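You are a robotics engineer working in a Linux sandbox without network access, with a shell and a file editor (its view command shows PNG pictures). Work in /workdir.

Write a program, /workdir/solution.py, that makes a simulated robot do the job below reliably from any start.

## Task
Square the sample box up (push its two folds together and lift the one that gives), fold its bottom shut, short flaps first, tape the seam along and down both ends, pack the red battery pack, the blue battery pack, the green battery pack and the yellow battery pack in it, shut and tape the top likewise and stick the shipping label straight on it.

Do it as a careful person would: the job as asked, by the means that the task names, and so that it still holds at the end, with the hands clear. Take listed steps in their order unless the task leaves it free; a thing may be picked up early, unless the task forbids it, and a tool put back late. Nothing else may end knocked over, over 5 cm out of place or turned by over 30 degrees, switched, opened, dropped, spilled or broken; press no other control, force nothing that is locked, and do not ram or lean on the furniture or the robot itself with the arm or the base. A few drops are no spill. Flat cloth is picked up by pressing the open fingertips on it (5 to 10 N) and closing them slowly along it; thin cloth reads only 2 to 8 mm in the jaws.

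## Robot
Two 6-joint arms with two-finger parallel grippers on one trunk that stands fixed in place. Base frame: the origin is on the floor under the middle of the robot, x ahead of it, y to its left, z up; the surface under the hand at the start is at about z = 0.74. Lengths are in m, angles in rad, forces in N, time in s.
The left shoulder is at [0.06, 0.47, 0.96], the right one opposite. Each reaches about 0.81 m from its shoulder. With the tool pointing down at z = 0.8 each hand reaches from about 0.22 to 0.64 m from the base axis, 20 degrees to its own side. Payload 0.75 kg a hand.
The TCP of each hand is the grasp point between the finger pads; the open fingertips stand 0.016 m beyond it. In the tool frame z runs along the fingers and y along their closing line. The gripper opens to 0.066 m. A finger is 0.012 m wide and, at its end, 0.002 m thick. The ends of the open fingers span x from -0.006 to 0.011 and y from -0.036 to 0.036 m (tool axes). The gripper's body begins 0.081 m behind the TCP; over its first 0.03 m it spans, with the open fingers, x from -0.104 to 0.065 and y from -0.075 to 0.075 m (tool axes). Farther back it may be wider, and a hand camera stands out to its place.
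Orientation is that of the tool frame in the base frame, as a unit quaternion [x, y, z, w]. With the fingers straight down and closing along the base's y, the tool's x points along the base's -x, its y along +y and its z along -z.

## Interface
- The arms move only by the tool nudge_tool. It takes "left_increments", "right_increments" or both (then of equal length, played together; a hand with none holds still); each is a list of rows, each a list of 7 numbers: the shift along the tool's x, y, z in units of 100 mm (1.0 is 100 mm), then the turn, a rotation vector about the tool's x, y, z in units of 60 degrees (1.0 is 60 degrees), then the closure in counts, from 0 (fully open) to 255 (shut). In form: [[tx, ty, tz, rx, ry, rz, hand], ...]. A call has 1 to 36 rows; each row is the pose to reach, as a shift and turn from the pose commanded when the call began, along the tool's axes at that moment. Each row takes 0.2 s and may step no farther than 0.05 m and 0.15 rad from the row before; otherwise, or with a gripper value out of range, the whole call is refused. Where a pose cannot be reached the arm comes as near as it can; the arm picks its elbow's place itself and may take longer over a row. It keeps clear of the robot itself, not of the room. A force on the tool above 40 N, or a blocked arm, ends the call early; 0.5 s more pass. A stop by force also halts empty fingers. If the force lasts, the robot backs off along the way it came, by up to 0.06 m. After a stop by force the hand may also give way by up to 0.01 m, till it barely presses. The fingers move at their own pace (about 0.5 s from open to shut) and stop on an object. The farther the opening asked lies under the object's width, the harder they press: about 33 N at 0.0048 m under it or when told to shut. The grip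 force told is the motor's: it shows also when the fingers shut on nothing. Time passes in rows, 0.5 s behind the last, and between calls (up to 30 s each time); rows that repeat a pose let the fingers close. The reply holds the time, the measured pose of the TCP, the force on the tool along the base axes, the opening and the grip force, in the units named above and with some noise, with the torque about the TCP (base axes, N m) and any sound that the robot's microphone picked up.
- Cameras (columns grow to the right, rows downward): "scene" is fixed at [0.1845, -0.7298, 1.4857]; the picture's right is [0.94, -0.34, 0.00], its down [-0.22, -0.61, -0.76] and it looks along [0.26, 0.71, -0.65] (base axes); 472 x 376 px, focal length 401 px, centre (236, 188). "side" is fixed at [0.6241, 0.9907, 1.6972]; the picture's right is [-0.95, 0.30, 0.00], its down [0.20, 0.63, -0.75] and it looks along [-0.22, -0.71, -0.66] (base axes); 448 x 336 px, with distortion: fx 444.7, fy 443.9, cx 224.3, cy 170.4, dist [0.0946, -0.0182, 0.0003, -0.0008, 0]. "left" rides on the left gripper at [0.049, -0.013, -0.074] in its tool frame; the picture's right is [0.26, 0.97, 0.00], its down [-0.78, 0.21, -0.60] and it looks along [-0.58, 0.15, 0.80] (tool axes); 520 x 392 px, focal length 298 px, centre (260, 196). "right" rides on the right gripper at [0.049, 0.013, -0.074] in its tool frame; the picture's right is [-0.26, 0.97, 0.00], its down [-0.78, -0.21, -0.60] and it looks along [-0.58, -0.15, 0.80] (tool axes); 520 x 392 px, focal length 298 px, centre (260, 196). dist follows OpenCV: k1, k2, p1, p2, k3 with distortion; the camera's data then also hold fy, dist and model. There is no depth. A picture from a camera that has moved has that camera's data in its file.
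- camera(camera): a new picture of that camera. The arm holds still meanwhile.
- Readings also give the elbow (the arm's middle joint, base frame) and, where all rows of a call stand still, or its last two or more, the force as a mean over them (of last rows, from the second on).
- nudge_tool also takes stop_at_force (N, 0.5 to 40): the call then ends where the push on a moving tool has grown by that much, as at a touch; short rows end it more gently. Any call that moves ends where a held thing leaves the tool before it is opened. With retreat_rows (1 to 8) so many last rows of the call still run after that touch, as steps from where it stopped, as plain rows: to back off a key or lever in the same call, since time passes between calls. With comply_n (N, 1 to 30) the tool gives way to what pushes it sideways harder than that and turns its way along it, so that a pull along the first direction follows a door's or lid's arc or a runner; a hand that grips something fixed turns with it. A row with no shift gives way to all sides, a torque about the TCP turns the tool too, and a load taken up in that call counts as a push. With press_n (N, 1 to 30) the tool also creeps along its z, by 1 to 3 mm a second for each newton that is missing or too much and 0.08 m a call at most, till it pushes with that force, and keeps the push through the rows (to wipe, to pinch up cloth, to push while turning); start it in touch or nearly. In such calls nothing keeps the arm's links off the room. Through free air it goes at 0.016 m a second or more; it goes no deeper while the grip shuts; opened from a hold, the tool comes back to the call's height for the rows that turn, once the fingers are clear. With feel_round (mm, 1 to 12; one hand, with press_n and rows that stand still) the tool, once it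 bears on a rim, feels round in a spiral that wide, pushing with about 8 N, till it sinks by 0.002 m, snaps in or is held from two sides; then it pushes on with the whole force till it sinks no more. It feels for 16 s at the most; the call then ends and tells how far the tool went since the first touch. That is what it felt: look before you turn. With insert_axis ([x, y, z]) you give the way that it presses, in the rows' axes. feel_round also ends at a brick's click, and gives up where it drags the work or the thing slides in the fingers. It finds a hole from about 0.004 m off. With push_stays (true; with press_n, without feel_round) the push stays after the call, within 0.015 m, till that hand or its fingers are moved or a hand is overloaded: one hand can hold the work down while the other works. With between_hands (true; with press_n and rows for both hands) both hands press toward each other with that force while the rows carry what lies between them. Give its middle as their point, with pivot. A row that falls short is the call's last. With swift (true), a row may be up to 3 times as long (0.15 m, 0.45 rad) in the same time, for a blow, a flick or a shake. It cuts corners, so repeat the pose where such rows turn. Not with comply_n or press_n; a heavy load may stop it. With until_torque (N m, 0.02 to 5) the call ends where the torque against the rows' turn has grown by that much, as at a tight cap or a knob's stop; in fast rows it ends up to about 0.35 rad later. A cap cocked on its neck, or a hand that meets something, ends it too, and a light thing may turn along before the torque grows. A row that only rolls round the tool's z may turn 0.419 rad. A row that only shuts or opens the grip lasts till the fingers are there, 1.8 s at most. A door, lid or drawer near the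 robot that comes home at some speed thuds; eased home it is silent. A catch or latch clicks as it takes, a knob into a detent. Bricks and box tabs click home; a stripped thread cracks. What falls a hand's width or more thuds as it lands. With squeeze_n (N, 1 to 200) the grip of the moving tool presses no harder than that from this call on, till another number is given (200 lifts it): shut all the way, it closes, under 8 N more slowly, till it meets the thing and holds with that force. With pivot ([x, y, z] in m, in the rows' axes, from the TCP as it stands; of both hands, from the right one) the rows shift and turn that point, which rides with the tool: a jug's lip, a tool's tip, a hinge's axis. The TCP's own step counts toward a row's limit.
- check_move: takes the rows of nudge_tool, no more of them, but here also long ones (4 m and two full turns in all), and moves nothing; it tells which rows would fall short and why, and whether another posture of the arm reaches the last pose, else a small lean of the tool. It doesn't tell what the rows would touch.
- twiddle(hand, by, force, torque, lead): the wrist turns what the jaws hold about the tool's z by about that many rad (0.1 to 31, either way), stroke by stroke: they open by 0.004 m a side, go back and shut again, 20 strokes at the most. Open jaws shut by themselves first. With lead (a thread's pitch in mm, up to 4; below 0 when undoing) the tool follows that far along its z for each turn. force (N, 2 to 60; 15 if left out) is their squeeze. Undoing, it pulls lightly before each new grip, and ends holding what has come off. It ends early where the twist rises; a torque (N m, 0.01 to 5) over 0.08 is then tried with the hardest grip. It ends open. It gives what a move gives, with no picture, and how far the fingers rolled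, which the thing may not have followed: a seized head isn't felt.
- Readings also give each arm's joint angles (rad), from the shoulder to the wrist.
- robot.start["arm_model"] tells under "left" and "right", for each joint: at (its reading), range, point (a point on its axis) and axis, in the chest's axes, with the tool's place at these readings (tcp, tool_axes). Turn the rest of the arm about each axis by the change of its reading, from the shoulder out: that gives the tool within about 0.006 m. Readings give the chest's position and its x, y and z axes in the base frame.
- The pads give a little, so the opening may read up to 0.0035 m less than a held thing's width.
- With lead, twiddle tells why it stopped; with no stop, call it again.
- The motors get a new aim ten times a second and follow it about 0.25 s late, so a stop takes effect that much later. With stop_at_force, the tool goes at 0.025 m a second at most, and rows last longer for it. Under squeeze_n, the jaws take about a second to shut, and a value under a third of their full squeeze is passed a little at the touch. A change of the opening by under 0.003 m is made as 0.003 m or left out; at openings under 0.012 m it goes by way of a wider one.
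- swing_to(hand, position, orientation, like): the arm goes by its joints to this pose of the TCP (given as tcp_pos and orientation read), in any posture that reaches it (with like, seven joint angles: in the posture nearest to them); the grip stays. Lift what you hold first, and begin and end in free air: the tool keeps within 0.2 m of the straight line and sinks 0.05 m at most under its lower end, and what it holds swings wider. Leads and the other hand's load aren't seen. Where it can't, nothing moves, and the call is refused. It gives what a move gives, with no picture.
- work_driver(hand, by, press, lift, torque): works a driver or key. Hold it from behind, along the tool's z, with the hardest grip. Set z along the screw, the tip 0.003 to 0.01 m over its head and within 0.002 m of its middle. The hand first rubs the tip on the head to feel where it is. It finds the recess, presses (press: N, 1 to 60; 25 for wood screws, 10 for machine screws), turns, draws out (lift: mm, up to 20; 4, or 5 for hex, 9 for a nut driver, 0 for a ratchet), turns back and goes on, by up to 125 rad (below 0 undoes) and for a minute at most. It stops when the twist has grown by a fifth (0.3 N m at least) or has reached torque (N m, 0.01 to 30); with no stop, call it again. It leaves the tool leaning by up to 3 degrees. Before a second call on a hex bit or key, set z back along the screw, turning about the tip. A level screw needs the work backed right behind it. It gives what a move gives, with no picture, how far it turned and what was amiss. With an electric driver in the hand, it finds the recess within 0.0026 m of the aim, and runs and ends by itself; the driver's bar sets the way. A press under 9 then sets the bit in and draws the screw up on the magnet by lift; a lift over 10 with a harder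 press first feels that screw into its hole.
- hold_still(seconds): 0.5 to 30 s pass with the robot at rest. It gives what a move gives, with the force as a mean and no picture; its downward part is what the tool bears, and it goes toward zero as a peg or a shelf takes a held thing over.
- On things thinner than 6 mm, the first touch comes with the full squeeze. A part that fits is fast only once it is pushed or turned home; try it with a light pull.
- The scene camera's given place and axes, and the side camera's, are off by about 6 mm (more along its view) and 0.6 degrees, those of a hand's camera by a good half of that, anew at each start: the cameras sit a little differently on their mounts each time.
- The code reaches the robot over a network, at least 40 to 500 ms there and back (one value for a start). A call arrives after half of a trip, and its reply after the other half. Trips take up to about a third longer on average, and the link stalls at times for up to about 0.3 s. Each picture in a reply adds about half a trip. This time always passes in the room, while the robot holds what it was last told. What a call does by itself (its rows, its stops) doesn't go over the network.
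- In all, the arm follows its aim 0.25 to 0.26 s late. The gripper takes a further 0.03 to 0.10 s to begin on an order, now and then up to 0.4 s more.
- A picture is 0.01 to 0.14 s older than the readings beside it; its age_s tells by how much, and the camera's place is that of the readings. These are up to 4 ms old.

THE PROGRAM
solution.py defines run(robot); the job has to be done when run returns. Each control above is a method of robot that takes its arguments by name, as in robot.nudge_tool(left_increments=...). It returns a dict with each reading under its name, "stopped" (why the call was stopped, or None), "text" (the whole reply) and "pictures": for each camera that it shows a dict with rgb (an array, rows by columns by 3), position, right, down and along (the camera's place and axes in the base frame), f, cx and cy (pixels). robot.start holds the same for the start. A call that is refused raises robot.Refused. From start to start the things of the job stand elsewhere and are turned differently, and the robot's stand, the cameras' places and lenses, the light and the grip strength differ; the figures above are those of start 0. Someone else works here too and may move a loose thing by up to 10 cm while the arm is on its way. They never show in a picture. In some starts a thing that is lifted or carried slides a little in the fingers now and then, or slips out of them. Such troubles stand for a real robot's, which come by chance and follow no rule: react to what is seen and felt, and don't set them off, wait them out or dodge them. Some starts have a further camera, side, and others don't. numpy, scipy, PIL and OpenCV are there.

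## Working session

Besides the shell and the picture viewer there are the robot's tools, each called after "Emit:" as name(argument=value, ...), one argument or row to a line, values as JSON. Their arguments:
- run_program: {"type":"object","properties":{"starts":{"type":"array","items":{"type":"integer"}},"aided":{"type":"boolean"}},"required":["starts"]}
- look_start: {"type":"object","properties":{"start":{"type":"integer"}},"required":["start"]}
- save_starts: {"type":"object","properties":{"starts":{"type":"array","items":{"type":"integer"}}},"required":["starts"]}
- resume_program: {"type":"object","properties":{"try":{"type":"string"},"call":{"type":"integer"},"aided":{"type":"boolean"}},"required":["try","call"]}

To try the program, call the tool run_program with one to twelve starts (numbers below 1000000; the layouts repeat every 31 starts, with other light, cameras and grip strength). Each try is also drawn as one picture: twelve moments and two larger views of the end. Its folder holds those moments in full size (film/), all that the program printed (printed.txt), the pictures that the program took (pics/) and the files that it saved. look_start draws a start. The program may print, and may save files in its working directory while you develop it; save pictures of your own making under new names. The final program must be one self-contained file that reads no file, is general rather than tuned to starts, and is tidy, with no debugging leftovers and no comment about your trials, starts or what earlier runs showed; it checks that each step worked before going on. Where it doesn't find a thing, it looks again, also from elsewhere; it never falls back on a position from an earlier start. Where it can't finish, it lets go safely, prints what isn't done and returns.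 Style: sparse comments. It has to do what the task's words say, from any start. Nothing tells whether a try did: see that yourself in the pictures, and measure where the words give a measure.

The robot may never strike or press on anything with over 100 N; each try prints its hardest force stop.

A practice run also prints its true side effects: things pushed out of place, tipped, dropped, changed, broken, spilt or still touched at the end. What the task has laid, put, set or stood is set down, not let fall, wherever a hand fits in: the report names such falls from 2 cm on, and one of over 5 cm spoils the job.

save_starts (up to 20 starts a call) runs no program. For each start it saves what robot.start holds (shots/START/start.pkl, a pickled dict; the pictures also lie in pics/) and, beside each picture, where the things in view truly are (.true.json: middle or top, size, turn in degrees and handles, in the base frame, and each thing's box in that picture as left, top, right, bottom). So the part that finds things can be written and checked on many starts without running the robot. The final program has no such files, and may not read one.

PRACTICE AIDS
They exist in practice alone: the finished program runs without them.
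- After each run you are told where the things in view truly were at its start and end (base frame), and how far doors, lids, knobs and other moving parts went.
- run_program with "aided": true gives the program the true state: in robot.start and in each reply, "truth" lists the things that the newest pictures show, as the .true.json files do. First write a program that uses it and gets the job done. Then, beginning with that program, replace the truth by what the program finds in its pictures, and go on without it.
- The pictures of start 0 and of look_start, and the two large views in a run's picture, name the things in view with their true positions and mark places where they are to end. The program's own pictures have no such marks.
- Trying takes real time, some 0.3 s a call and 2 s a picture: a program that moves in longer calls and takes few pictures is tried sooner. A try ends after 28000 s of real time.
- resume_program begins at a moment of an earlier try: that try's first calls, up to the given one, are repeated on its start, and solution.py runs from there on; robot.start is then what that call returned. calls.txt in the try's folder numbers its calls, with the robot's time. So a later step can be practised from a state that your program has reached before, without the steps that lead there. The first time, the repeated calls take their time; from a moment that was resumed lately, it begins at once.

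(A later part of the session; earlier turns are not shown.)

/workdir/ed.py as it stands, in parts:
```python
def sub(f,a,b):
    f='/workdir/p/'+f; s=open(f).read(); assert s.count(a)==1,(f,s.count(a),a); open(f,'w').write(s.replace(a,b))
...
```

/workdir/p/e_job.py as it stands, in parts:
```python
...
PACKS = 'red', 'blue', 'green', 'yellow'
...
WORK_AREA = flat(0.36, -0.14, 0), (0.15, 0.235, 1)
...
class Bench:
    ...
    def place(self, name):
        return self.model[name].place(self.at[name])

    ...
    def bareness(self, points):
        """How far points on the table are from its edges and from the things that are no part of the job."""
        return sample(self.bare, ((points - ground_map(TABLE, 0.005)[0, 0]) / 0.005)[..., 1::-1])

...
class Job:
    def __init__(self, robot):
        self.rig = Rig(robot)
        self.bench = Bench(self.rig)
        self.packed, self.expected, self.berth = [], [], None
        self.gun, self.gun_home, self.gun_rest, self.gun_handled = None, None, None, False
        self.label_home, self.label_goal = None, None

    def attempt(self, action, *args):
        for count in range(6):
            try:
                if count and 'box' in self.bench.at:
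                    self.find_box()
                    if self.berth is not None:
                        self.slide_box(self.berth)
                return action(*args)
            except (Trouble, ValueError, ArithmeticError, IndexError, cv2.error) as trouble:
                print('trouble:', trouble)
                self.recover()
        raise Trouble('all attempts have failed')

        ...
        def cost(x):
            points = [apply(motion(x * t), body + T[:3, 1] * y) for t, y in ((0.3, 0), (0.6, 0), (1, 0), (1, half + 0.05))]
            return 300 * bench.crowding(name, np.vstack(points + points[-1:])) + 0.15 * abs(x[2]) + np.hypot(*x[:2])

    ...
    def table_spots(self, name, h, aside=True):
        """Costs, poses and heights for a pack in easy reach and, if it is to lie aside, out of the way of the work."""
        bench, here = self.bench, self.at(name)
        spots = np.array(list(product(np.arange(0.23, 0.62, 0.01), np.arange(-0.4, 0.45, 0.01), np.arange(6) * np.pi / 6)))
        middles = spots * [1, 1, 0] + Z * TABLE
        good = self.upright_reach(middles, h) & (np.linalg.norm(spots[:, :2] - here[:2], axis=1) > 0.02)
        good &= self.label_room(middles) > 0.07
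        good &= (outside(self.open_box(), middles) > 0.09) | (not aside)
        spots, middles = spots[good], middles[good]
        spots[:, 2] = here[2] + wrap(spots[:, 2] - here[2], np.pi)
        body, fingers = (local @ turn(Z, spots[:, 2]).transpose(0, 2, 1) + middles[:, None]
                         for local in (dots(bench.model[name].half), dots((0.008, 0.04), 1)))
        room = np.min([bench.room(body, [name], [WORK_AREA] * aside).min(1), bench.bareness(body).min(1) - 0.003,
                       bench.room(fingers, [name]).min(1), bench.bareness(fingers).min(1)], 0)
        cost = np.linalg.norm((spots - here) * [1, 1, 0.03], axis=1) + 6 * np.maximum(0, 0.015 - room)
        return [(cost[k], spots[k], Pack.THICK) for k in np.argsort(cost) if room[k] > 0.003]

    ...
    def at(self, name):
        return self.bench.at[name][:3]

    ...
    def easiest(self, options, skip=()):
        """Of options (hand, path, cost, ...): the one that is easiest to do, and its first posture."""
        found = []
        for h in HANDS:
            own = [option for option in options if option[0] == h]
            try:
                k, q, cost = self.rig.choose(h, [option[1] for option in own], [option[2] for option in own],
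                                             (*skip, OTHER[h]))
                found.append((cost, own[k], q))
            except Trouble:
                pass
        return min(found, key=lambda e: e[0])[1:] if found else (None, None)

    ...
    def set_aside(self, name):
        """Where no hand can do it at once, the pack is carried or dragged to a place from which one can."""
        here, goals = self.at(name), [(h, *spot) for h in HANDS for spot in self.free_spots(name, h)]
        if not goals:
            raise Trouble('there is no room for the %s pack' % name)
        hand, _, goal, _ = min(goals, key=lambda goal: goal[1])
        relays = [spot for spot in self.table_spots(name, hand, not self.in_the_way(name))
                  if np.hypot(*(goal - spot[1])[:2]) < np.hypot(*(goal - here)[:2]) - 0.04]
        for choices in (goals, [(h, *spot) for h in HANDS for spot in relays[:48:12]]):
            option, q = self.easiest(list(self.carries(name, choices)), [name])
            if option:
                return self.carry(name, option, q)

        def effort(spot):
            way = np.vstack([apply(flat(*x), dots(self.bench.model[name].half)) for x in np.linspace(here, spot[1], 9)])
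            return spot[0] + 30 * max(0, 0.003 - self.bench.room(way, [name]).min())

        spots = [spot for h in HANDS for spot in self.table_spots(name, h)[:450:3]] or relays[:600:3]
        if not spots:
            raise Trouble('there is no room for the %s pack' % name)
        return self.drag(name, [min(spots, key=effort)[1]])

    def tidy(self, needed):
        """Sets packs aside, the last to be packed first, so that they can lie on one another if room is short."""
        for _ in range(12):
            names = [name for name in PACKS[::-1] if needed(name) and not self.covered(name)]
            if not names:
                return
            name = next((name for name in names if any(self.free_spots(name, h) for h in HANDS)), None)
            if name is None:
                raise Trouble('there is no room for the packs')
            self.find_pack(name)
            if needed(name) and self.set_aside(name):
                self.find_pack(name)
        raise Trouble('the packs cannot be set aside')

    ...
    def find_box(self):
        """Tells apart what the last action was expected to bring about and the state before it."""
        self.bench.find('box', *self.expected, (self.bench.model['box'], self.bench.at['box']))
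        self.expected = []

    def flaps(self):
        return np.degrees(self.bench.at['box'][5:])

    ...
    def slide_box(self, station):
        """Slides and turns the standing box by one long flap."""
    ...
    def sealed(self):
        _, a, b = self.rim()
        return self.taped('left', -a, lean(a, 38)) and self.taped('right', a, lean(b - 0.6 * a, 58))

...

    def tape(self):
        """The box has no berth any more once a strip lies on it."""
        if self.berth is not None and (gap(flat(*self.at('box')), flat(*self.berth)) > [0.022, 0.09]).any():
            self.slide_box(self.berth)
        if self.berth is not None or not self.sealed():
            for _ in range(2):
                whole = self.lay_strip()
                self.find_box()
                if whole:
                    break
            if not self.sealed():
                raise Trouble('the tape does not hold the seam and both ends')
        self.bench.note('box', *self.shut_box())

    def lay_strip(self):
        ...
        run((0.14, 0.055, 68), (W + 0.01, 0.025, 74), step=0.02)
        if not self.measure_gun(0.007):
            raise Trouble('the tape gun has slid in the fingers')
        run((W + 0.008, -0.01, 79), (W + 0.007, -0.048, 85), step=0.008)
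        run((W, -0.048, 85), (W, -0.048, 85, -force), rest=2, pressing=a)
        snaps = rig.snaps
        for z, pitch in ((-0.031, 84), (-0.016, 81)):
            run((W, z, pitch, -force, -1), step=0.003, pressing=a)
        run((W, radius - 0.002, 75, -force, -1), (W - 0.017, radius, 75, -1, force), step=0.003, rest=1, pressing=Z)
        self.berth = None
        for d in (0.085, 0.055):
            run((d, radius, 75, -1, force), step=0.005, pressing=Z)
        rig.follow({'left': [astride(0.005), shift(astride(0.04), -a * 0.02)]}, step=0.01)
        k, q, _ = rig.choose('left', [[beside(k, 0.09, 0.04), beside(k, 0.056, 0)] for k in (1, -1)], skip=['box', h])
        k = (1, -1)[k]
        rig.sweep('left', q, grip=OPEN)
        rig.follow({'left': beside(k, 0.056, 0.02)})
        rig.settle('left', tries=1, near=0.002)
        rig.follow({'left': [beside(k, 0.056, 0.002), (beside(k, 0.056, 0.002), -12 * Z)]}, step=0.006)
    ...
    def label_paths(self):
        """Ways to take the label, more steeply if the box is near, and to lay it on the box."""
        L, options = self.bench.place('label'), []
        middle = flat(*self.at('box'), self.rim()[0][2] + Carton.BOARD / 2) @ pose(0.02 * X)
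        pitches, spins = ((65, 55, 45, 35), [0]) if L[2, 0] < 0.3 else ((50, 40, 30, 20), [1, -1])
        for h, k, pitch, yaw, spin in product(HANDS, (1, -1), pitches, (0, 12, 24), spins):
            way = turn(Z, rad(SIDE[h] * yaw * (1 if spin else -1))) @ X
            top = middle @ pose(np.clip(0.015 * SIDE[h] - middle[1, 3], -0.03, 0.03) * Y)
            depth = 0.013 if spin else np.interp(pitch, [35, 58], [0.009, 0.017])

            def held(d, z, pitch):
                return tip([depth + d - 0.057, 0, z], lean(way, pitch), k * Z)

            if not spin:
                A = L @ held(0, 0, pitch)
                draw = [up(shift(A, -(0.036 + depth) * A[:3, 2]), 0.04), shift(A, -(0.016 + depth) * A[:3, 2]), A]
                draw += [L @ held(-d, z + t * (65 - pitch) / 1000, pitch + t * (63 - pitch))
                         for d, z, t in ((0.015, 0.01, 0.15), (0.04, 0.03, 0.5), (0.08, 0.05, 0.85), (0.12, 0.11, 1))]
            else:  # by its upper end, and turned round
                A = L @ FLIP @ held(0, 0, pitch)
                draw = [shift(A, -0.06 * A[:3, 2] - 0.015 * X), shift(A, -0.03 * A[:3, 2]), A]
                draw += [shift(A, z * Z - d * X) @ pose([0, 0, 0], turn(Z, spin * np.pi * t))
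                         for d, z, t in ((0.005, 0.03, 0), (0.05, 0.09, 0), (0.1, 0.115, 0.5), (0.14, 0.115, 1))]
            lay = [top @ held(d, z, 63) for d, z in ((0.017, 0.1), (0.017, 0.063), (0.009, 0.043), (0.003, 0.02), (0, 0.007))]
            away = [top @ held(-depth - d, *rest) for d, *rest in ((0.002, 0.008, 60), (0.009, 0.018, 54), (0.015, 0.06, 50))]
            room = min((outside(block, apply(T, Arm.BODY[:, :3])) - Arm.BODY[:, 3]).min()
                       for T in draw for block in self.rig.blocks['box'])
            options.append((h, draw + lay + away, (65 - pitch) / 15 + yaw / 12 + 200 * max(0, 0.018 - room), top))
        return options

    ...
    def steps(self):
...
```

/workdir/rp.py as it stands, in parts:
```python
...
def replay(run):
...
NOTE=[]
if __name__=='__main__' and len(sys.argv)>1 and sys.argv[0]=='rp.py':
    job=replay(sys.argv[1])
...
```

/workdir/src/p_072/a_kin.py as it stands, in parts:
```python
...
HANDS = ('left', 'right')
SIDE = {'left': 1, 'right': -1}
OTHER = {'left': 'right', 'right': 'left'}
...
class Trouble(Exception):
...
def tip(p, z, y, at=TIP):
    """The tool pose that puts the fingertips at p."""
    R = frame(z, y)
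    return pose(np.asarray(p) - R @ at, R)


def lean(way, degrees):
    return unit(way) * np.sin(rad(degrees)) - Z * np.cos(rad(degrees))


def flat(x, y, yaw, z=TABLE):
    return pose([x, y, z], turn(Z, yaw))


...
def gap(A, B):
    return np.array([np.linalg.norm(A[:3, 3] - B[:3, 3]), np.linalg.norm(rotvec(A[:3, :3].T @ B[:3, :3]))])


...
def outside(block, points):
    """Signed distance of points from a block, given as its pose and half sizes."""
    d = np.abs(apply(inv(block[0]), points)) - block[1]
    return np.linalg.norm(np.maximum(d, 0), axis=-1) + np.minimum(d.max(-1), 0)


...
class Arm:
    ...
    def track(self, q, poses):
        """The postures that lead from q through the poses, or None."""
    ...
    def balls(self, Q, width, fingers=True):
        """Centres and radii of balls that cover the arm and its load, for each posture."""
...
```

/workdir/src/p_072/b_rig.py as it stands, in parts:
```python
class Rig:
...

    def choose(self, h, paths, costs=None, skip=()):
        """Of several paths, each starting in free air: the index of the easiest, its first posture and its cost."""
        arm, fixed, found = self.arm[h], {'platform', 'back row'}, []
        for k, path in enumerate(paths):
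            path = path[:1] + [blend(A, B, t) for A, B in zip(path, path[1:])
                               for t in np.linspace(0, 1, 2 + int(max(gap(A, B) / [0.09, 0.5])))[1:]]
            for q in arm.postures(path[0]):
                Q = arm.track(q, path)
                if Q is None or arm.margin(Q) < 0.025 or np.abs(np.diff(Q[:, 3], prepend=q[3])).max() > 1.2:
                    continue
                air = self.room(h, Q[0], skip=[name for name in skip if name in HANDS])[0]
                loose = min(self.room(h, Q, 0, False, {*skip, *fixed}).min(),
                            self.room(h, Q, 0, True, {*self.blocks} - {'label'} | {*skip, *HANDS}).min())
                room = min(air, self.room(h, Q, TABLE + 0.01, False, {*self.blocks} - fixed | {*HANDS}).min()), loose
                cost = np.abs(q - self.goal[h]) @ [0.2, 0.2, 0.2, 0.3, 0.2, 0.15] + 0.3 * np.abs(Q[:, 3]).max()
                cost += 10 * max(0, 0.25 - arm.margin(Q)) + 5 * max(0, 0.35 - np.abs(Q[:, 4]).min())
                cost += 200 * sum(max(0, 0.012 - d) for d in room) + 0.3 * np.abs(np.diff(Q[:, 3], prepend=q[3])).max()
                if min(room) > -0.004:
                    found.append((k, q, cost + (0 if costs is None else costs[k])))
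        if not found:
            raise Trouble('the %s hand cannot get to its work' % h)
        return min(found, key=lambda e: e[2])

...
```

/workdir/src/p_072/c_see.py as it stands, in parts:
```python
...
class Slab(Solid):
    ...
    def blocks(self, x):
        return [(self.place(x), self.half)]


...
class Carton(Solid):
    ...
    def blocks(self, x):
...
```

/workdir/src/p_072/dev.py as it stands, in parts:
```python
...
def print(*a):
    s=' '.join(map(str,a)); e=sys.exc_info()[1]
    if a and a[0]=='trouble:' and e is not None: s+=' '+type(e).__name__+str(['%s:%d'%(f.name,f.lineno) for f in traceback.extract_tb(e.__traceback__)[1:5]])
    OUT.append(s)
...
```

View /workdir/v/a.png

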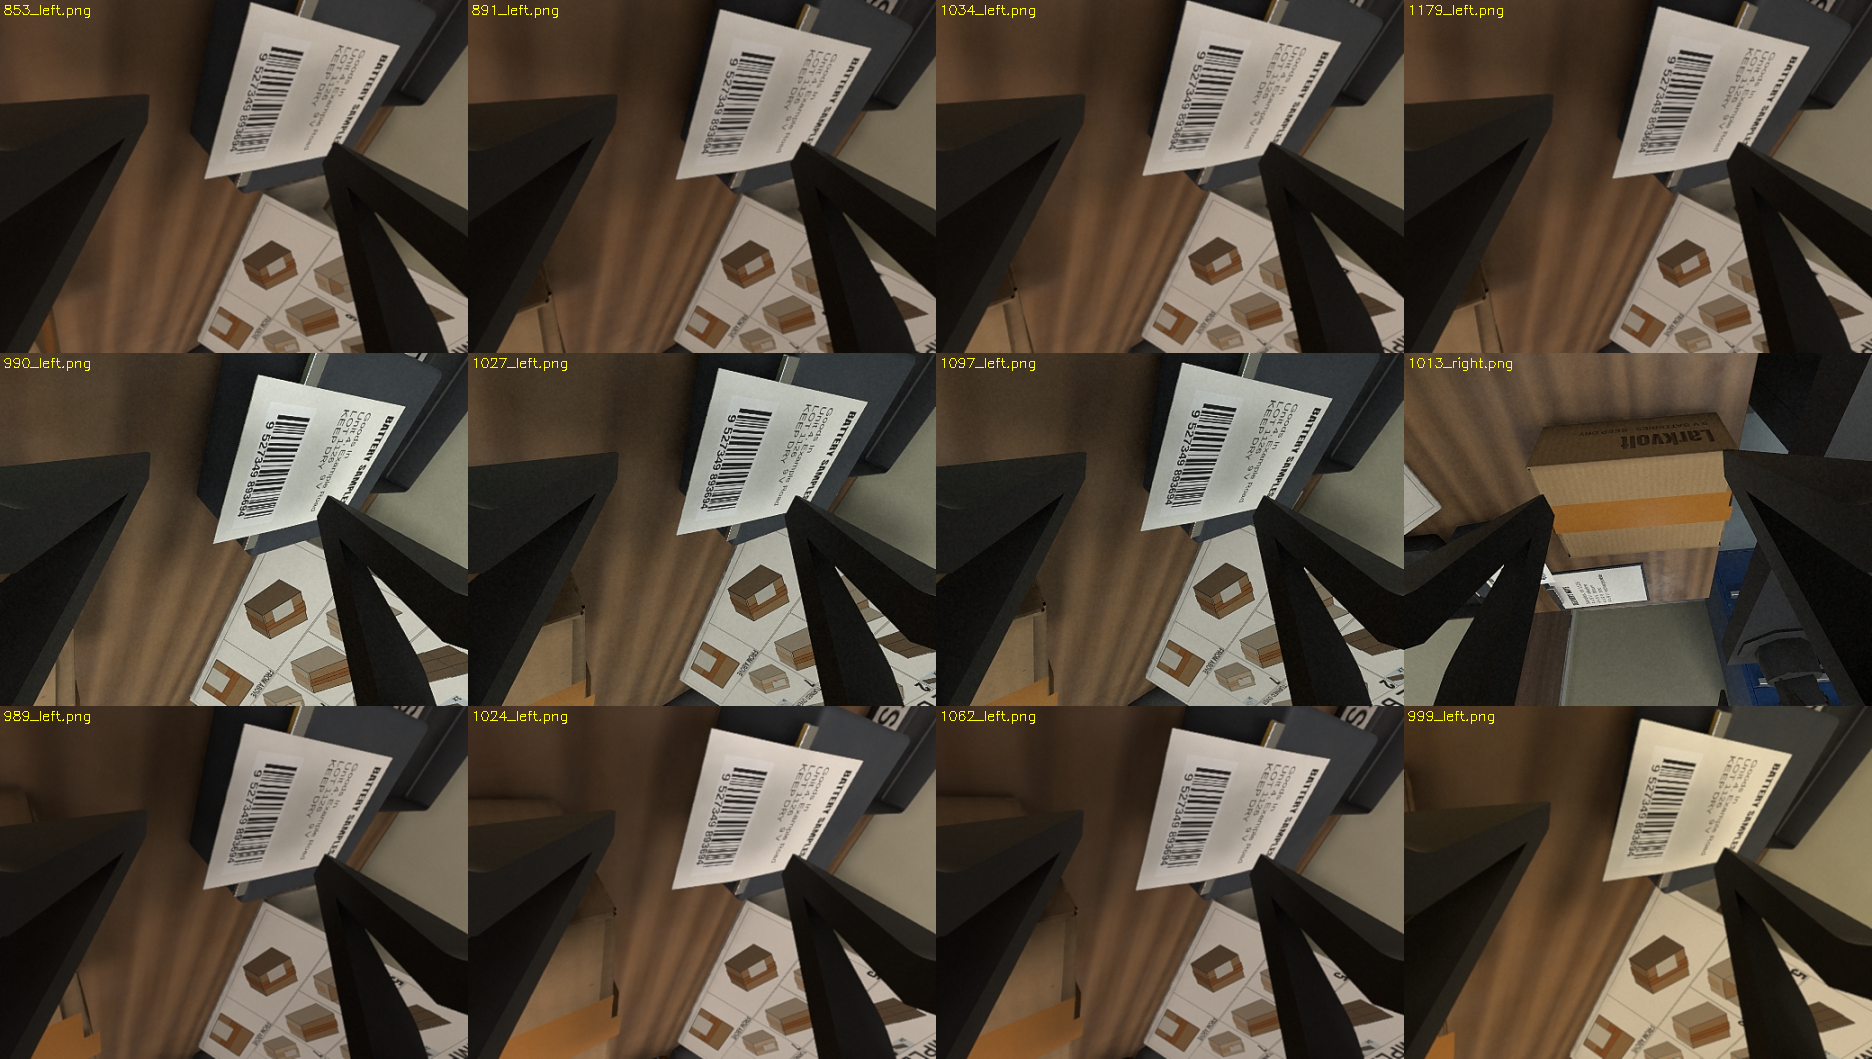

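```bash
cd /workdir; cat > e.py <<'E'
from ed import *
f='e_job.py'
sub(f,'''        self.packed, self.expected, self.berth = [], [], None
''','''        self.packed, self.expected, self.berth = [], [], None
        self.setbacks, self.cramped = 0, False
''')
sub(f,'''        for count in range(6):
            try:
                if count and 'box' in self.bench.at:
                    self.find_box()
                    if self.berth is not None:
''','''        for self.setbacks in range(6):
            try:
                if self.setbacks and 'box' in self.bench.at:
                    self.find_box()
                    if self.gapes():
''')
sub(f,'''        room = np.min([bench.room(body, [name], [WORK_AREA] * aside).min(1), bench.bareness(body).min(1) - 0.003,
                       bench.room(fingers, [name]).min(1), bench.bareness(fingers).min(1)], 0)
''','''        bare = np.minimum(bench.bareness(body).min(1) - 0.004, bench.bareness(fingers).min(1) - 0.001) + 0.001
        bare += 0.0035 * self.cramped
        room = np.min([bench.room(body, [name], [WORK_AREA] * aside).min(1), bench.room(fingers, [name]).min(1), bare], 0)
'''.replace(" - 0.004, bench.bareness(fingers).min(1) - 0.001) + 0.001\n        bare += 0.0035 * self.cramped"," - 0.003, bench.bareness(fingers).min(1)) + 0.0035 * self.cramped"))
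sub(f,'''            if name is None:
                raise Trouble('there is no room for the packs')
''','''            if name is None:
                self.cramped = True
                raise Trouble('there is no room for the packs')
''')
sub(f,'''        if not goals:
            raise Trouble(''','''        if not goals:
            self.cramped = True
            raise Trouble(''')
sub(f,'''        found = []
        for h in HANDS:
            own = [option for option in options if option[0] == h]
''','''        found, spare = [], (0.007, 0.012, 0.002)[self.setbacks % 3] * any(name in PACKS for name in skip)
        for h in HANDS:
            own = [option for option in options if option[0] == h]
''')
sub(f,"(*skip, OTHER[h]))\n                found","(*skip, OTHER[h]), spare)\n                found")
sub('b_rig.py','''    def choose(self, h, paths, costs=None, skip=()):
        """Of several paths, each starting in free air: the index of the easiest, its first posture and its cost."""
''','''    def choose(self, h, paths, costs=None, skip=(), spare=0):
        """Of several paths, each starting in free air: the index of the easiest, its first posture and its cost.
        The fingers, too, keep off the label, and by so much more as is to spare."""
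''')
sub('b_rig.py',"{*skip, *HANDS}).min())","{*skip, *HANDS}).min() - spare)")
sub(f,'''    def tape(self):
        """The box has no berth any more once a strip lies on it."""
        if self.berth is not None and (gap(flat(*self.at('box')), flat(*self.berth)) > [0.022, 0.09]).any():
            self.slide_box(self.berth)
        if self.berth is not None or not self.sealed():
            for _ in range(2):
                whole''','''    def gapes(self):
        """Whether the standing box can still be taken by a long flap."""
        return self.berth is not None and self.flaps()[:2].min() < 80

    def tape(self):
        if self.gapes() or not self.sealed():
            for _ in range(2):
                if self.gapes() and (gap(flat(*self.at('box')), flat(*self.berth)) > [0.022, 0.09]).any():
                    self.slide_box(self.berth)
                whole''')
sub(f,'''both ends')
        self.bench.note''','''both ends')
        self.berth = None
        self.bench.note''')
sub(f,'''pressing=Z)
        self.berth = None
''','''pressing=Z)
''')
sub(f,'''        """Ways to take the label, more steeply if the box is near, and to lay it on the box."""
        L, options = self.bench.place('label'), []
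''','''        """Ways to take the label and to lay it on the box. If the box is near, steeply or, if it lies loose, by a corner."""
        L, loose, options = self.bench.place('label'), self.label_goal is not None, []
''')
sub(f,'''        for h, k, pitch, yaw, spin in product(HANDS, (1, -1), pitches, (0, 12, 24), spins):
''','''        yaws = (0, 12, 24) + (40, 50, 60) * (loose and spins == [0])
        for h, k, pitch, yaw, spin in product(HANDS, (1, -1), pitches, yaws, spins):
''')
sub(f,'''            depth = 0.013 if spin else np.interp(pitch, [35, 58], [0.009, 0.017])

            def held(d, z, pitch):
                return tip([depth + d - 0.057, 0, z], lean(way, pitch), k * Z)
''','''            depth = 0.013 if spin else np.interp(pitch, [35, 58], [0.009, 0.017]) + 0.005 * (yaw > 30)
            edge, inward = (0.038 * SIDE[h] * Y - 0.057 * X, way) if yaw > 30 else (-0.057 * X, X)

            def held(d, z, pitch):
                return tip(edge + (depth + d) * inward + z * Z, lean(way, pitch), k * Z)
''')
sub(f,'''            options.append((h, draw + lay + away, (65 - pitch) / 15 + yaw / 12 + 200 * max(0, 0.018 - room), top))
''','''            cost = (65 - pitch) / (4 if len(yaws) > 3 else 15) + yaw / 12 + 200 * max(0, 0.018 - room)
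            options.append((h, draw + lay + away, cost, top))
''')
E
python3 e.py; grep -n "bare = np.min" -A1 p/e_job.py; grep -h -A12 "== 8 \|== 19 " runs/068_start1[67]*/out.txt | grep -B1 "^== 9\|^== 20" | grep box | cut -c1-110; grep -h -A25 "== 9 \|== 20 " runs/068_start1[67]*/out.txt | grep "box k" | cut -c1-110 | head -20; cat dry.py | head -70
```

```text
248:        bare = np.minimum(bench.bareness(body).min(1) - 0.003, bench.bareness(fingers).min(1)) + 0.0035 * self.cramped
249-        room = np.min([bench.room(body, [name], [WORK_AREA] * aside).min(1), bench.room(fingers, [name]).min(1), bare], 0)
  [396] box k=1 looks=1 share 0.56 at 358.0 -39.3 -0.2 0.6 1.5 50.4 45.6 89.3 91.2 | err -1.2 -0.5 0.1 -0.2 -0
  [821] box k=0 looks=1 share 0.72 at 372.4 -22.1 -3.9 -0.5 -2.7 50.2 45.4 89.7 89.2 | err 0.5 -0.7 -0.2 -0.5 
  [337] box k=0 looks=1 share 0.58 at 359.7 -40.3 -0.2 -0.1 3.0 48.8 46.2 89.9 90.6 | err -0.2 -0.1 -0.2 -0.9 
  [795] box k=0 looks=1 share 0.61 at 367.0 -12.3 4.4 -0.7 -1.8 48.5 49.0 86.4 83.6 | err -0.7 -0.4 -0.4 -0.7 
  [344] box k=0 looks=1 share 0.62 at 362.1 -43.1 -0.3 -0.3 2.7 50.9 46.0 88.7 91.1 | err 0.8 -0.4 0.1 -1.2 0.
  [699] box k=0 looks=1 share 0.69 at 367.9 -30.9 -0.5 -1.5 -2.0 49.2 45.6 91.0 86.5 | err 0.6 -0.2 -0.0 -1.5 
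  [352] box k=0 looks=1 share 0.58 at 367.2 -44.0 -0.4 0.0 2.1 48.5 47.9 94.7 87.4 | err 0.2 -0.4 -0.3 -0.8 -0
  [733] box k=0 looks=1 share 0.71 at 367.8 -17.0 0.7 -1.1 -2.1 50.1 48.4 88.5 86.0 | err -0.3 -0.4 -0.2 -1.1 
  [355] box k=1 looks=1 share 0.65 at 364.9 -40.1 -0.6 0.5 2.5 47.8 48.0 95.0 91.1 | err 0.2 -0.3 -0.2 -0.3 0.
  [812] box k=0 looks=1 share 0.71 at 365.0 -28.0 0.5 -0.0 -2.5 50.3 47.3 92.1 96.2 | err 0.1 -0.7 -0.3 -0.1 -
  [374] box k=0 looks=1 share 0.61 at 362.6 -45.5 -0.5 0.1 2.4 49.6 48.7 94.5 85.9 | err -0.2 -0.5 -0.2 -0.7 0
  [775] box k=0 looks=1 share 0.66 at 368.3 -15.8 -0.8 -1.2 -2.2 50.0 46.1 92.6 87.9 | err -0.1 -0.3 -0.1 -1.2
  [486] box k=0 looks=1 share 0.51 at 358.4 -36.8 -0.2 0.6 1.4 90.0 90.0 90.0 90.0 | err -0.9 -0.5 -0.2 -0.1 -
  [516] box k=0 looks=1 share 0.44 at 349.4 -40.3 -1.7 -0.9 -0.7 4.2 4.5 -0.7 -10.9 | err -0.3 -2.1 -0.6 -0.7 
  [537] box k=0 looks=1 share 0.58 at 370.5 -72.7 -1.5 -0.6 -2.7 0.2 1.7 -0.4 -1.1 | err -0.1 -0.2 -0.1 -0.7 -
  [556] box k=0 looks=1 share 0.57 at 368.0 -14.1 1.3 0.3 -2.6 0.8 1.5 0.4 -0.5 | err 0.6 -0.3 0.1 0.4 -0.3 -0
  [572] box k=1 looks=1 share 0.68 at 366.4 -12.8 1.7 -0.6 -2.6 -37.9 -40.4 -0.0 -1.2 | err 0.5 -0.0 -0.0 -0.6
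  [579] box k=0 looks=1 share 0.66 at 366.3 -12.9 1.7 -0.8 -2.5 -38.0 -40.3 -0.7 -1.3 | err 0.3 -0.1 -0.0 -0.9
  [840] box k=0 looks=1 share 0.69 at 368.8 -7.2 1.4 -0.1 -2.7 50.8 44.3 89.5 92.2 | err -0.2 -0.7 -0.3 0.0 -0
  [928] box k=0 looks=1 share 0.56 at 368.9 -6.7 1.8 -0.2 -2.7 90.0 90.0 90.0 90.0 | err -0.4 -0.4 -0.2 -0.1 -
  [970] box k=0 looks=1 share 0.51 at 368.8 -6.9 1.7 -0.2 -2.7 90.0 90.0 90.0 90.0 | err -0.4 -0.6 -0.3 -0.1 -
  [1004] box k=0 looks=1 share 0.49 at 369.1 -6.8 1.8 -0.1 -2.7 90.0 90.0 90.0 90.0 | err -0.2 -0.5 -0.2 -0.1 
  [424] box k=1 looks=1 share 0.55 at 359.4 -38.5 -0.3 0.1 2.8 94.3 70.2 88.0 88.1 | err -0.4 -0.1 -0.2 -0.7 0
  [563] box k=0 looks=1 share 0.44 at 346.4 -40.0 -0.8 0.8 -0.3 5.3 0.2 0.1 -11.7 | err -0.9 -0.6 -0.0 0.9 -0.
  [582] box k=0 looks=1 share 0.63 at 366.7 -15.1 -0.7 -1.5 -2.3 0.1 -0.2 -0.9 -1.2 | err -0.3 0.5 0.1 -1.5 0.
  [833] box k=0 looks=1 share 0.60 at 367.1 -11.2 4.5 0.0 -1.8 50.6 49.0 87.0 86.0 | err -0.6 -0.3 -0.3 0.1 0.
  [930] box k=0 looks=1 share 0.62 at 366.9 -11.1 4.4 -0.5 -1.8 50.1 48.8 86.1 83.6 | err -0.8 -0.2 -0.4 -0.4 
  [437] box k=1 looks=1 share 0.51 at 361.0 -42.5 -0.1 -0.6 1.6 83.2 86.7 81.9 92.6 | err -0.3 -0.5 -0.1 -1.4 
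  [467] box k=0 looks=1 share 0.44 at 349.3 -45.7 -1.2 -0.8 -0.8 3.9 1.7 -0.3 -8.9 | err 0.0 -2.4 -0.2 -0.7 -1
  [487] box k=0 looks=1 share 0.55 at 367.6 -25.7 0.5 -0.4 -3.3 0.5 1.3 1.7 0.6 | err -0.7 -0.0 -0.1 -0.5 -1.1
  [504] box k=0 looks=1 share 0.72 at 367.2 -26.1 0.5 -1.2 -2.1 -39.4 -42.0 -0.3 -1.5 | err 0.8 0.0 0.2 -1.3 0
  [511] box k=0 looks=1 share 0.73 at 367.0 -26.1 0.5 -1.3 -2.2 -39.2 -41.9 -0.1 -1.3 | err 0.7 0.0 0.2 -1.3 0
exec(open('off.py').read()); exec(open('lay.py').read().split("if __name__")[0])
import traceback,faulthandler
class Bot:
    Refused=KeyError
    def __init__(s): s.start=pickle.load(open('shots/0/start.pkl','rb'))
def play(self,tracks,grips=None,pushes=None,**o):
    f=sys._getframe(1); where=[]
    while f and f.f_code.co_name not in ('<module>','attempt','dry'): where.append('%s:%d'%(f.f_code.co_name,f.f_lineno)); f=f.f_back
    for h,tr in tracks.items():
        tr=np.array(tr); j=np.abs(np.diff(np.vstack([self.goal[h],tr]),axis=0)).max()
        self.goal[h]=self.q[h]=self.sent[h]=tr[-1]; self.grip[h]=(grips or {}).get(h,self.grip[h])
        self.width[h]=max(0.066*(1-self.grip[h]/255),0.0504 if any(w.startswith("carry") for w in where) else 0.022 if h=="right" and any(w.startswith("lay_strip") for w in where) else 0)
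        if pushes: self.push[h]=pushes[h][-1]
        if j>0.45: NOTE.append((where[::-1][:2],h,'jump %.2f'%j))
        if self.arm[h].margin(tr)<0.03: NOTE.append((where[::-1][:2],h,'margin %.2f'%self.arm[h].margin(tr)))
    for h,tr in tracks.items():
        c,r=self.arm[h].balls(np.array(tr),self.width[h],False)
        for name,bl in self.blocks.items():
            d=min([(outside(b,c)-r).min() for b in bl],default=1)
            if d<-0.002 and name!='box' and not(name=='gun' and 'gun' in ' '.join(where)): NOTE.append(([" ".join(where[::-1][1:3])],h,"%s %.3f"%(name,d)))
        c,r=self.arm[h].balls(np.array(tr),self.width[h]); o,s=self.arm[OTHER[h]].balls(np.array(tracks.get(OTHER[h],[self.goal[OTHER[h]]])),self.width[OTHER[h]])
        d=(np.linalg.norm(c[:,:,None]-o[:,None],axis=-1)-r[:,None]-s).min()
        if d<0.003: NOTE.append((where[::-1][:2],h,'other arm %.3f'%d))
    self.rows+=len(tr)+3
Rig.wait=lambda *a:None; Rig.play=play; Rig.shoot=lambda s,h:(None,s.goal[h]); Rig.rows=0
def find(self,name,*g,hands=HANDS):
    m,x=(g or [(self.model[name],self.at[name])])[0]; self.note(name,m,x); self.watch(m,np.array(x,float),hands,0); return 0
def taped(s,h,e,way):
    c=s.rim()[0]+e*HALF_LENGTH; s.rig.look(h,c,way,0.24); C=s.rig.aim(h)@s.rig.arm[h].eye; d=C[:3,3]-c
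    if unit(d)@e<0.4 or os.environ.get('V'): print('   taped',h,'facing %.2f far %.2f'%(unit(d)@e,np.linalg.norm(d)),s.rig.goal[h].round(2))
    return True
_route=Rig.route
def route(s,h,q):
    w=_route(s,h,q)
    if len(s.arm[h].cargo) and (len(w) in (2,3) or os.environ.get("V")): print('   route',sys._getframe(2).f_code.co_name,[s.arm[h].tool(v)[:3,3].round(2) for v in [s.goal[h]]+w],'own %.3f'%min(s.arm[h].own_room(np.linspace(a,b,20)).min() for a,b in zip([s.goal[h]]+w,w)))
    return w
Rig.route=route
Bench.find=find; Bench.unmoved=lambda *a:True; Job.taped=taped; Job.in_box=lambda s,n:np.linalg.norm((s.at(n)-s.at("box"))[:2])<0.03 and (s.packed.append(n) or s.rig.blocks.update({n:[]}) or True); Job.measure_gun=lambda *a:True
def survey(self):
    T=layout(S); g=lambda n:[t for t in T if t['name']==n]
    fs=sorted(glob.glob('runs/*_start*/survey.pkl')); fs=[f for f in fs if int(f.split('start')[1].split('/')[0])%31==S and os.path.exists(f.replace('survey','ck01'))]
    if fs:
        b=U(open(fs[-1].replace('survey','ck01'),'rb')).load()[0].bench; self.bare=b.bare
        for n in b.at: self.note(n,b.model[n],b.at[n])
    else:
        t=(g('sample box') or [dict(centre=[0.42,-0.25],yaw=-90)])[0]; a=rad(t['yaw']); c=np.array(t['centre'][:2])+0.075*np.array([np.cos(a),np.sin(a)])
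        self.note('box',FlatCarton(),np.r_[c,a,FlatCarton.REST]); self.note('gun',Gun(),[0.44,min(-0.45,c[1]-0.29),rad(S%7*6-18),0])
        t=g('shipping label')[0]; self.note('label',Label(),[*t['centre'][:2],rad(t['yaw']+90),0]); ly=t['centre'][1]
        for n,t in zip(np.random.default_rng(S).permutation(PACKS),g('battery pack')): self.note(str(n),Pack(str(n)),[*t['centre'][:2],rad(t['yaw']),0])
        cb=(g('clipboard') or [dict(centre=[0.5,ly+0.27])])[0]['centre']; G=ground_map(TABLE,0.005)
        bare=(G[...,0]>cb[0]-0.28)&(G[...,1]<cb[1]+0.1)&(outside((flat(cb[0],cb[1],0),(0.115,0.08,1)),G)>0)&(G[...,0]<0.66)
        self.bare=cv2.distanceTransform(bare.astype(np.uint8),cv2.DIST_L2,5)*0.005
    self.rig.floor=0.79
    for h in HANDS: self.rig.park(h)
class U(pickle.Unpickler):
    def persistent_load(self,name): return globals()[name]
Bench.survey=survey
_tb=Job.tip_box
def tb(s,m,st,*a):
    _tb(s,m,st,*a); d=s.at("box")[1]-st[1]
    if abs(d)>0.01: print("   tip",m.stance,int(m.other_end>0),"dy %.2f"%d)
Job.tip_box=tb
for S in map(int,sys.argv[1:]):
    faulthandler.dump_traceback_later(150,exit=True); job=Job(Bot()); t0=time.time(); print('#### layout',S)
    for k,(text,action,*args) in enumerate(job.steps()):
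        NOTE=[]; t1=time.time()
        try: action(*args); err=None
        except Exception as e: err=traceback.format_exc(limit=-3) if not isinstance(e,Trouble) else str(e)+' '+str([(f.name,f.lineno) for f in traceback.extract_tb(e.__traceback__)[1:4]])
        N={}
        for w,h,s in NOTE: N.setdefault((w[0],h,s.split()[0]),s)
```

```bash
cd /workdir; sed -i 's/self.flaps()\[:2\].min() < 80/self.flaps()[:2].max() < 70/' p/e_job.py; cat rp.py | tail -22; cat dryall.sh; cat > t89.py <<'E'
exec(open('rp.py').read().split("if __name__=='__main__'")[0])
_ap=Job.approach
def ap(self,name,option,q):
    h,path=option[:2]; rig=self.rig; arm=rig.arm[h]; Q=arm.track(q,path)
    c,r=arm.balls(Q,0.066); d=min((outside(b,c)-r).min() for b in rig.blocks['label'])
    print('  ',name,h,sys._getframe(1).f_code.co_name,self.at(name).round(2),'->',path[-2][:3,3].round(3),'z',path[2][:3,2].round(2),'label %.3f'%d)
    return _ap(self,name,option,q)
Job.approach=ap
job=replay(sys.argv[1])
job.recover=lambda:None
for k,(text,action,*args) in list(enumerate(job.steps()))[1:]:
    print(k,text,flush=True); job.attempt(action,*args)
E
(timeout 100 python3 t89.py 072_start313 > /tmp/a.txt 2>&1 &  timeout 100 python3 t89.py 072_start320 > /tmp/b.txt 2>&1; wait); cut -c1-170 /tmp/a.txt /tmp/b.txt | grep -v "^[0-9]* [fts]"
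```

```text
    p=json.load(open(f.replace('.png','.json'))); p['rgb']=cv2.imread(f)[...,::-1].copy(); return p
def pics(run): return sorted([f for f in glob.glob('runs/%s/pics/*.png'%run) if '/000_' not in f],key=lambda f:int(f.split('/')[-1].split('_')[0]))
def view_of(rig,f,near=None):
    h=f.split('_')[-1][:-4]; arm=rig.arm[h]; p=pic(f); Q=arm.ik(camera_pose(p)@inv(rig.lens[h]))
    q=arm.nearest(Q,near if near is not None else np.array([0.7,0.3,1.5,0,1,0.3])); v=View(p,arm.tool(q)@arm.eye); v.free*=arm.free; return h,q,v
def replay(run):
    if os.path.exists('/tmp/%s.pkl'%run): return U(open('/tmp/%s.pkl'%run,'rb')).load()
    b=Bot(); b.start=pickle.load(open('shots/%s/start.pkl'%run.split('start')[1],'rb')); job=Job(b); rig=job.rig
    def scan(self):
        F=pics(run)[:22]; out=[]
        for f,q0 in zip(F,SURVEY['left']+SURVEY['right']):
            h,q,v=view_of(rig,f,np.array(q0)); out.append((h,q,v))
        return out
    Bench.scan=scan; _survey(job.bench)
    for h in HANDS: rig.park(h)
    rig.robot=None; rig.last={}; pickle.dump(job,open('/tmp/%s.pkl'%run,'wb')); return job
NOTE=[]
if __name__=='__main__' and len(sys.argv)>1 and sys.argv[0]=='rp.py':
    job=replay(sys.argv[1])
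    for n,x in job.bench.at.items(): print(n,(x*[1000,1000,57.3,1000,*[57.3]*(len(x)-4)]).round()[:4])
    for h in HANDS: print(h,np.degrees(job.rig.arm[h].offsets).round(1),(job.rig.arm[h].mount[:3,3]*1000).round())
    cv2.imwrite('v/bare%s.png'%sys.argv[1][-3:],np.clip(job.bench.bare*6000,0,255).astype(np.uint8))
(timeout 560 python3 -u dry.py ${1:-0 1 2 3 4 5 6 7 8 9 10 11 12 13 14 15} > v/d1.txt 2>&1 & timeout 560 python3 -u dry.py ${2:-16 17 18 19 20 21 22 23 24 25 26 27 28 29 30} > v/d2.txt 2>&1; wait); cat v/d1.txt v/d2.txt | grep -v "packs \[\|s cpu" | cut -c1-200 | tr '\n' '~' | sed 's/~#### layout/ #/g' | tr '~' '\n' | head -60
1 clear the place for the box
Traceback (most recent call last):
  File "/workdir/t89.py", line 12, in <module>
    print(k,text,flush=True); job.attempt(action,*args)
                              ~~~~~~~~~~~^^^^^^^^^^^^^^
  File "/workdir/p/e_job.py", line 161, in attempt
    return action(*args)
  File "/workdir/p/e_job.py", line 390, in tidy
    name = next((name for name in names if any(self.free_spots(name, h) for h in HANDS)), None)
  File "/workdir/p/e_job.py", line 390, in <genexpr>
    name = next((name for name in names if any(self.free_spots(name, h) for h in HANDS)), None)
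                                           ~~~^^^^^^^^^^^^^^^^^^^^^^^^^^^^^^^^^^^^^^^^^
  File "/workdir/p/e_job.py", line 390, in <genexpr>
    name = next((name for name in names if any(self.free_spots(name, h) for h in HANDS)), None)
                                               ~~~~~~~~~~~~~~~^^^^^^^^^
  File "/workdir/p/e_job.py", line 255, in free_spots
    found = self.table_spots(name, h)[:24:6]
            ~~~~~~~~~~~~~~~~^^^^^^^^^
  File "/workdir/p/e_job.py", line 248, in table_spots
    bare = np.minimum(bench.bareness(body).min(1) - 0.003, bench.bareness(fingers).min(1)) + 0.0035 * self.cramped
                                                                                                      ^^^^^^^^^^^^
AttributeError: 'Job' object has no attribute 'cramped'
1 clear the place for the box
Traceback (most recent call last):
  File "/workdir/t89.py", line 12, in <module>
    print(k,text,flush=True); job.attempt(action,*args)
                              ~~~~~~~~~~~^^^^^^^^^^^^^^
  File "/workdir/p/e_job.py", line 161, in attempt
    return action(*args)
  File "/workdir/p/e_job.py", line 390, in tidy
    name = next((name for name in names if any(self.free_spots(name, h) for h in HANDS)), None)
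  File "/workdir/p/e_job.py", line 390, in <genexpr>
    name = next((name for name in names if any(self.free_spots(name, h) for h in HANDS)), None)
                                           ~~~^^^^^^^^^^^^^^^^^^^^^^^^^^^^^^^^^^^^^^^^^
  File "/workdir/p/e_job.py", line 390, in <genexpr>
    name = next((name for name in names if any(self.free_spots(name, h) for h in HANDS)), None)
                                               ~~~~~~~~~~~~~~~^^^^^^^^^
  File "/workdir/p/e_job.py", line 255, in free_spots
    found = self.table_spots(name, h)[:24:6]
            ~~~~~~~~~~~~~~~~^^^^^^^^^
  File "/workdir/p/e_job.py", line 248, in table_spots
    bare = np.minimum(bench.bareness(body).min(1) - 0.003, bench.bareness(fingers).min(1)) + 0.0035 * self.cramped
                                                                                                      ^^^^^^^^^^^^
AttributeError: 'Job' object has no attribute 'cramped'
```

```bash
cd /workdir; sed -i 's/^job.recover=lambda:None/job.recover=lambda:None; job.cramped=False/' t89.py; (timeout 100 python3 t89.py 072_start313 > /tmp/a.txt 2>&1 &  timeout 100 python3 t89.py 072_start320 > /tmp/b.txt 2>&1; wait); cut -c1-170 /tmp/a.txt /tmp/b.txt | grep -v "^[0-9]* [fts]" | tail -70
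```

```text
1 clear the place for the box
   green left drag [ 0.52  0.1  -1.45] -> [0.332 0.29  0.774] z [ 0.31  0.04 -0.95] label 0.035
   blue left carry [ 0.35  0.12 -0.01] -> [0.302 0.197 0.769] z [ 0.  0. -1.] label 0.112
   red left carry [0.4  0.04 0.15] -> [0.34  0.287 0.789] z [ 0.  0. -1.] label 0.108
2 bring the box to its place
   box right drag [ 0.37 -0.24 -1.65] -> [ 0.372 -0.181  0.767] z [ 0.  0. -1.] label 0.247
   yellow right drag [ 0.6  -0.07 -1.41] -> [ 0.548 -0.2    0.771] z [ 0.57  0.09 -0.82] label 0.054
trouble: list index out of range
trouble: list index out of range
trouble: list index out of range
trouble: list index out of range
trouble: list index out of range
trouble: list index out of range
Traceback (most recent call last):
  File "/workdir/t89.py", line 12, in <module>
    print(k,text,flush=True); job.attempt(action,*args)
                              ~~~~~~~~~~~^^^^^^^^^^^^^^
  File "/workdir/p/e_job.py", line 165, in attempt
    raise Trouble('all attempts have failed')
Trouble: all attempts have failed
1 clear the place for the box
trouble: there is no room for the packs
   yellow left carry [0.41 0.04 0.08] -> [0.287 0.23  0.769] z [ 0.  0. -1.] label 0.090
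   green right carry [ 0.47 -0.07  0.  ] -> [0.411 0.03  0.766] z [ 0.42  0.   -0.91] label 0.062
   green left carry [ 0.42  0.03 -0.  ] -> [0.272 0.23  0.789] z [ 0.  0. -1.] label 0.084
   blue left carry [0.29 0.11 1.49] -> [0.287 0.23  0.809] z [ 0.  0. -1.] label 0.208
   red left carry [ 0.31 -0.06 -0.02] -> [0.272 0.23  0.829] z [ 0.  0. -1.] label 0.170
2 bring the box to its place
   box right drag [ 0.49 -0.34 -1.96] -> [ 0.368 -0.173  0.767] z [ 0.  0. -1.] label 0.130
   box right drag [ 0.37 -0.17 -1.37] -> [ 0.372 -0.185  0.767] z [ 0.  0. -1.] label 0.118
trouble: list index out of range
trouble: list index out of range
trouble: list index out of range
trouble: list index out of range
trouble: list index out of range
trouble: list index out of range
Traceback (most recent call last):
  File "/workdir/t89.py", line 12, in <module>
    print(k,text,flush=True); job.attempt(action,*args)
                              ~~~~~~~~~~~^^^^^^^^^^^^^^
  File "/workdir/p/e_job.py", line 165, in attempt
    raise Trouble('all attempts have failed')
Trouble: all attempts have failed
```

```bash
cd /workdir; sed -i 's/job.attempt(action,\*args)/job.attempt(action,*args) if k==1 else action(*args)/' t89.py; (timeout 100 python3 t89.py 072_start313 > /tmp/a.txt 2>&1 &  timeout 100 python3 t89.py 072_start320 > /tmp/b.txt 2>&1; wait); tail -n 12 /tmp/a.txt | cut -c1-170; sed -n 70,90p dry.py; head -8 rp.py | cut -c1-200
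```

```text
  File "/workdir/p/e_job.py", line 1011, in tape
    whole = self.lay_strip()
  File "/workdir/p/e_job.py", line 1048, in lay_strip
    self.take_gun()
    ~~~~~~~~~~~~~^^
  File "/workdir/p/e_job.py", line 937, in take_gun
    if self.approach('gun', (h, [over, near]), rig.arm[h].nearest(rig.arm[h].postures(over), q)):
       ~~~~~~~~~~~~~^^^^^^^^^^^^^^^^^^^^^^^^^^^^^^^^^^^^^^^^^^^^^^^^^^^^^^^^^^^^^^^^^^^^^^^^^^^^
  File "/workdir/t89.py", line 6, in ap
    print('  ',name,h,sys._getframe(1).f_code.co_name,self.at(name).round(2),'->',path[-2][:3,3].round(3),'z',path[2][:3,2].round(2),'label %.3f'%d)
                                                                                                              ~~~~^^^
IndexError: list index out of range
        for w,h,s in NOTE: N.setdefault((w[0],h,s.split()[0]),s)
        if N or err or time.time()-t1>25: print(k,text,'%.0fs'%(time.time()-t1),[(a[0],a[1][0],b) for a,b in N.items()],err or '')
        if k==3: print('  packs',[(n[0],*job.at(n)[:2].round(2).tolist(),round(np.degrees(job.at(n)[2])),int(job.bench.model[n].height/0.02)) for n in PACKS])
        if err: break
    print('  %.0f s cpu, %.0f s robot, box'%(time.time()-t0,job.rig.rows*0.2),job.at('box').round(3))
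if os.environ.get('X'): exec(os.environ['X'])
# offline replay of the survey of a final-build run:  job=replay('072_start313')
src=open('dry.py').read().split("for S in map(int")[0]
exec(open('off.py').read()); _survey=Bench.survey; _find=Bench.find
exec(src.replace("exec(open('off.py').read()); ",""))
import json
def pic(f):
    p=json.load(open(f.replace('.png','.json'))); p['rgb']=cv2.imread(f)[...,::-1].copy(); return p
def pics(run): return sorted([f for f in glob.glob('runs/%s/pics/*.png'%run) if '/000_' not in f],key=lambda f:int(f.split('/')[-1].split('_')[0]))
```

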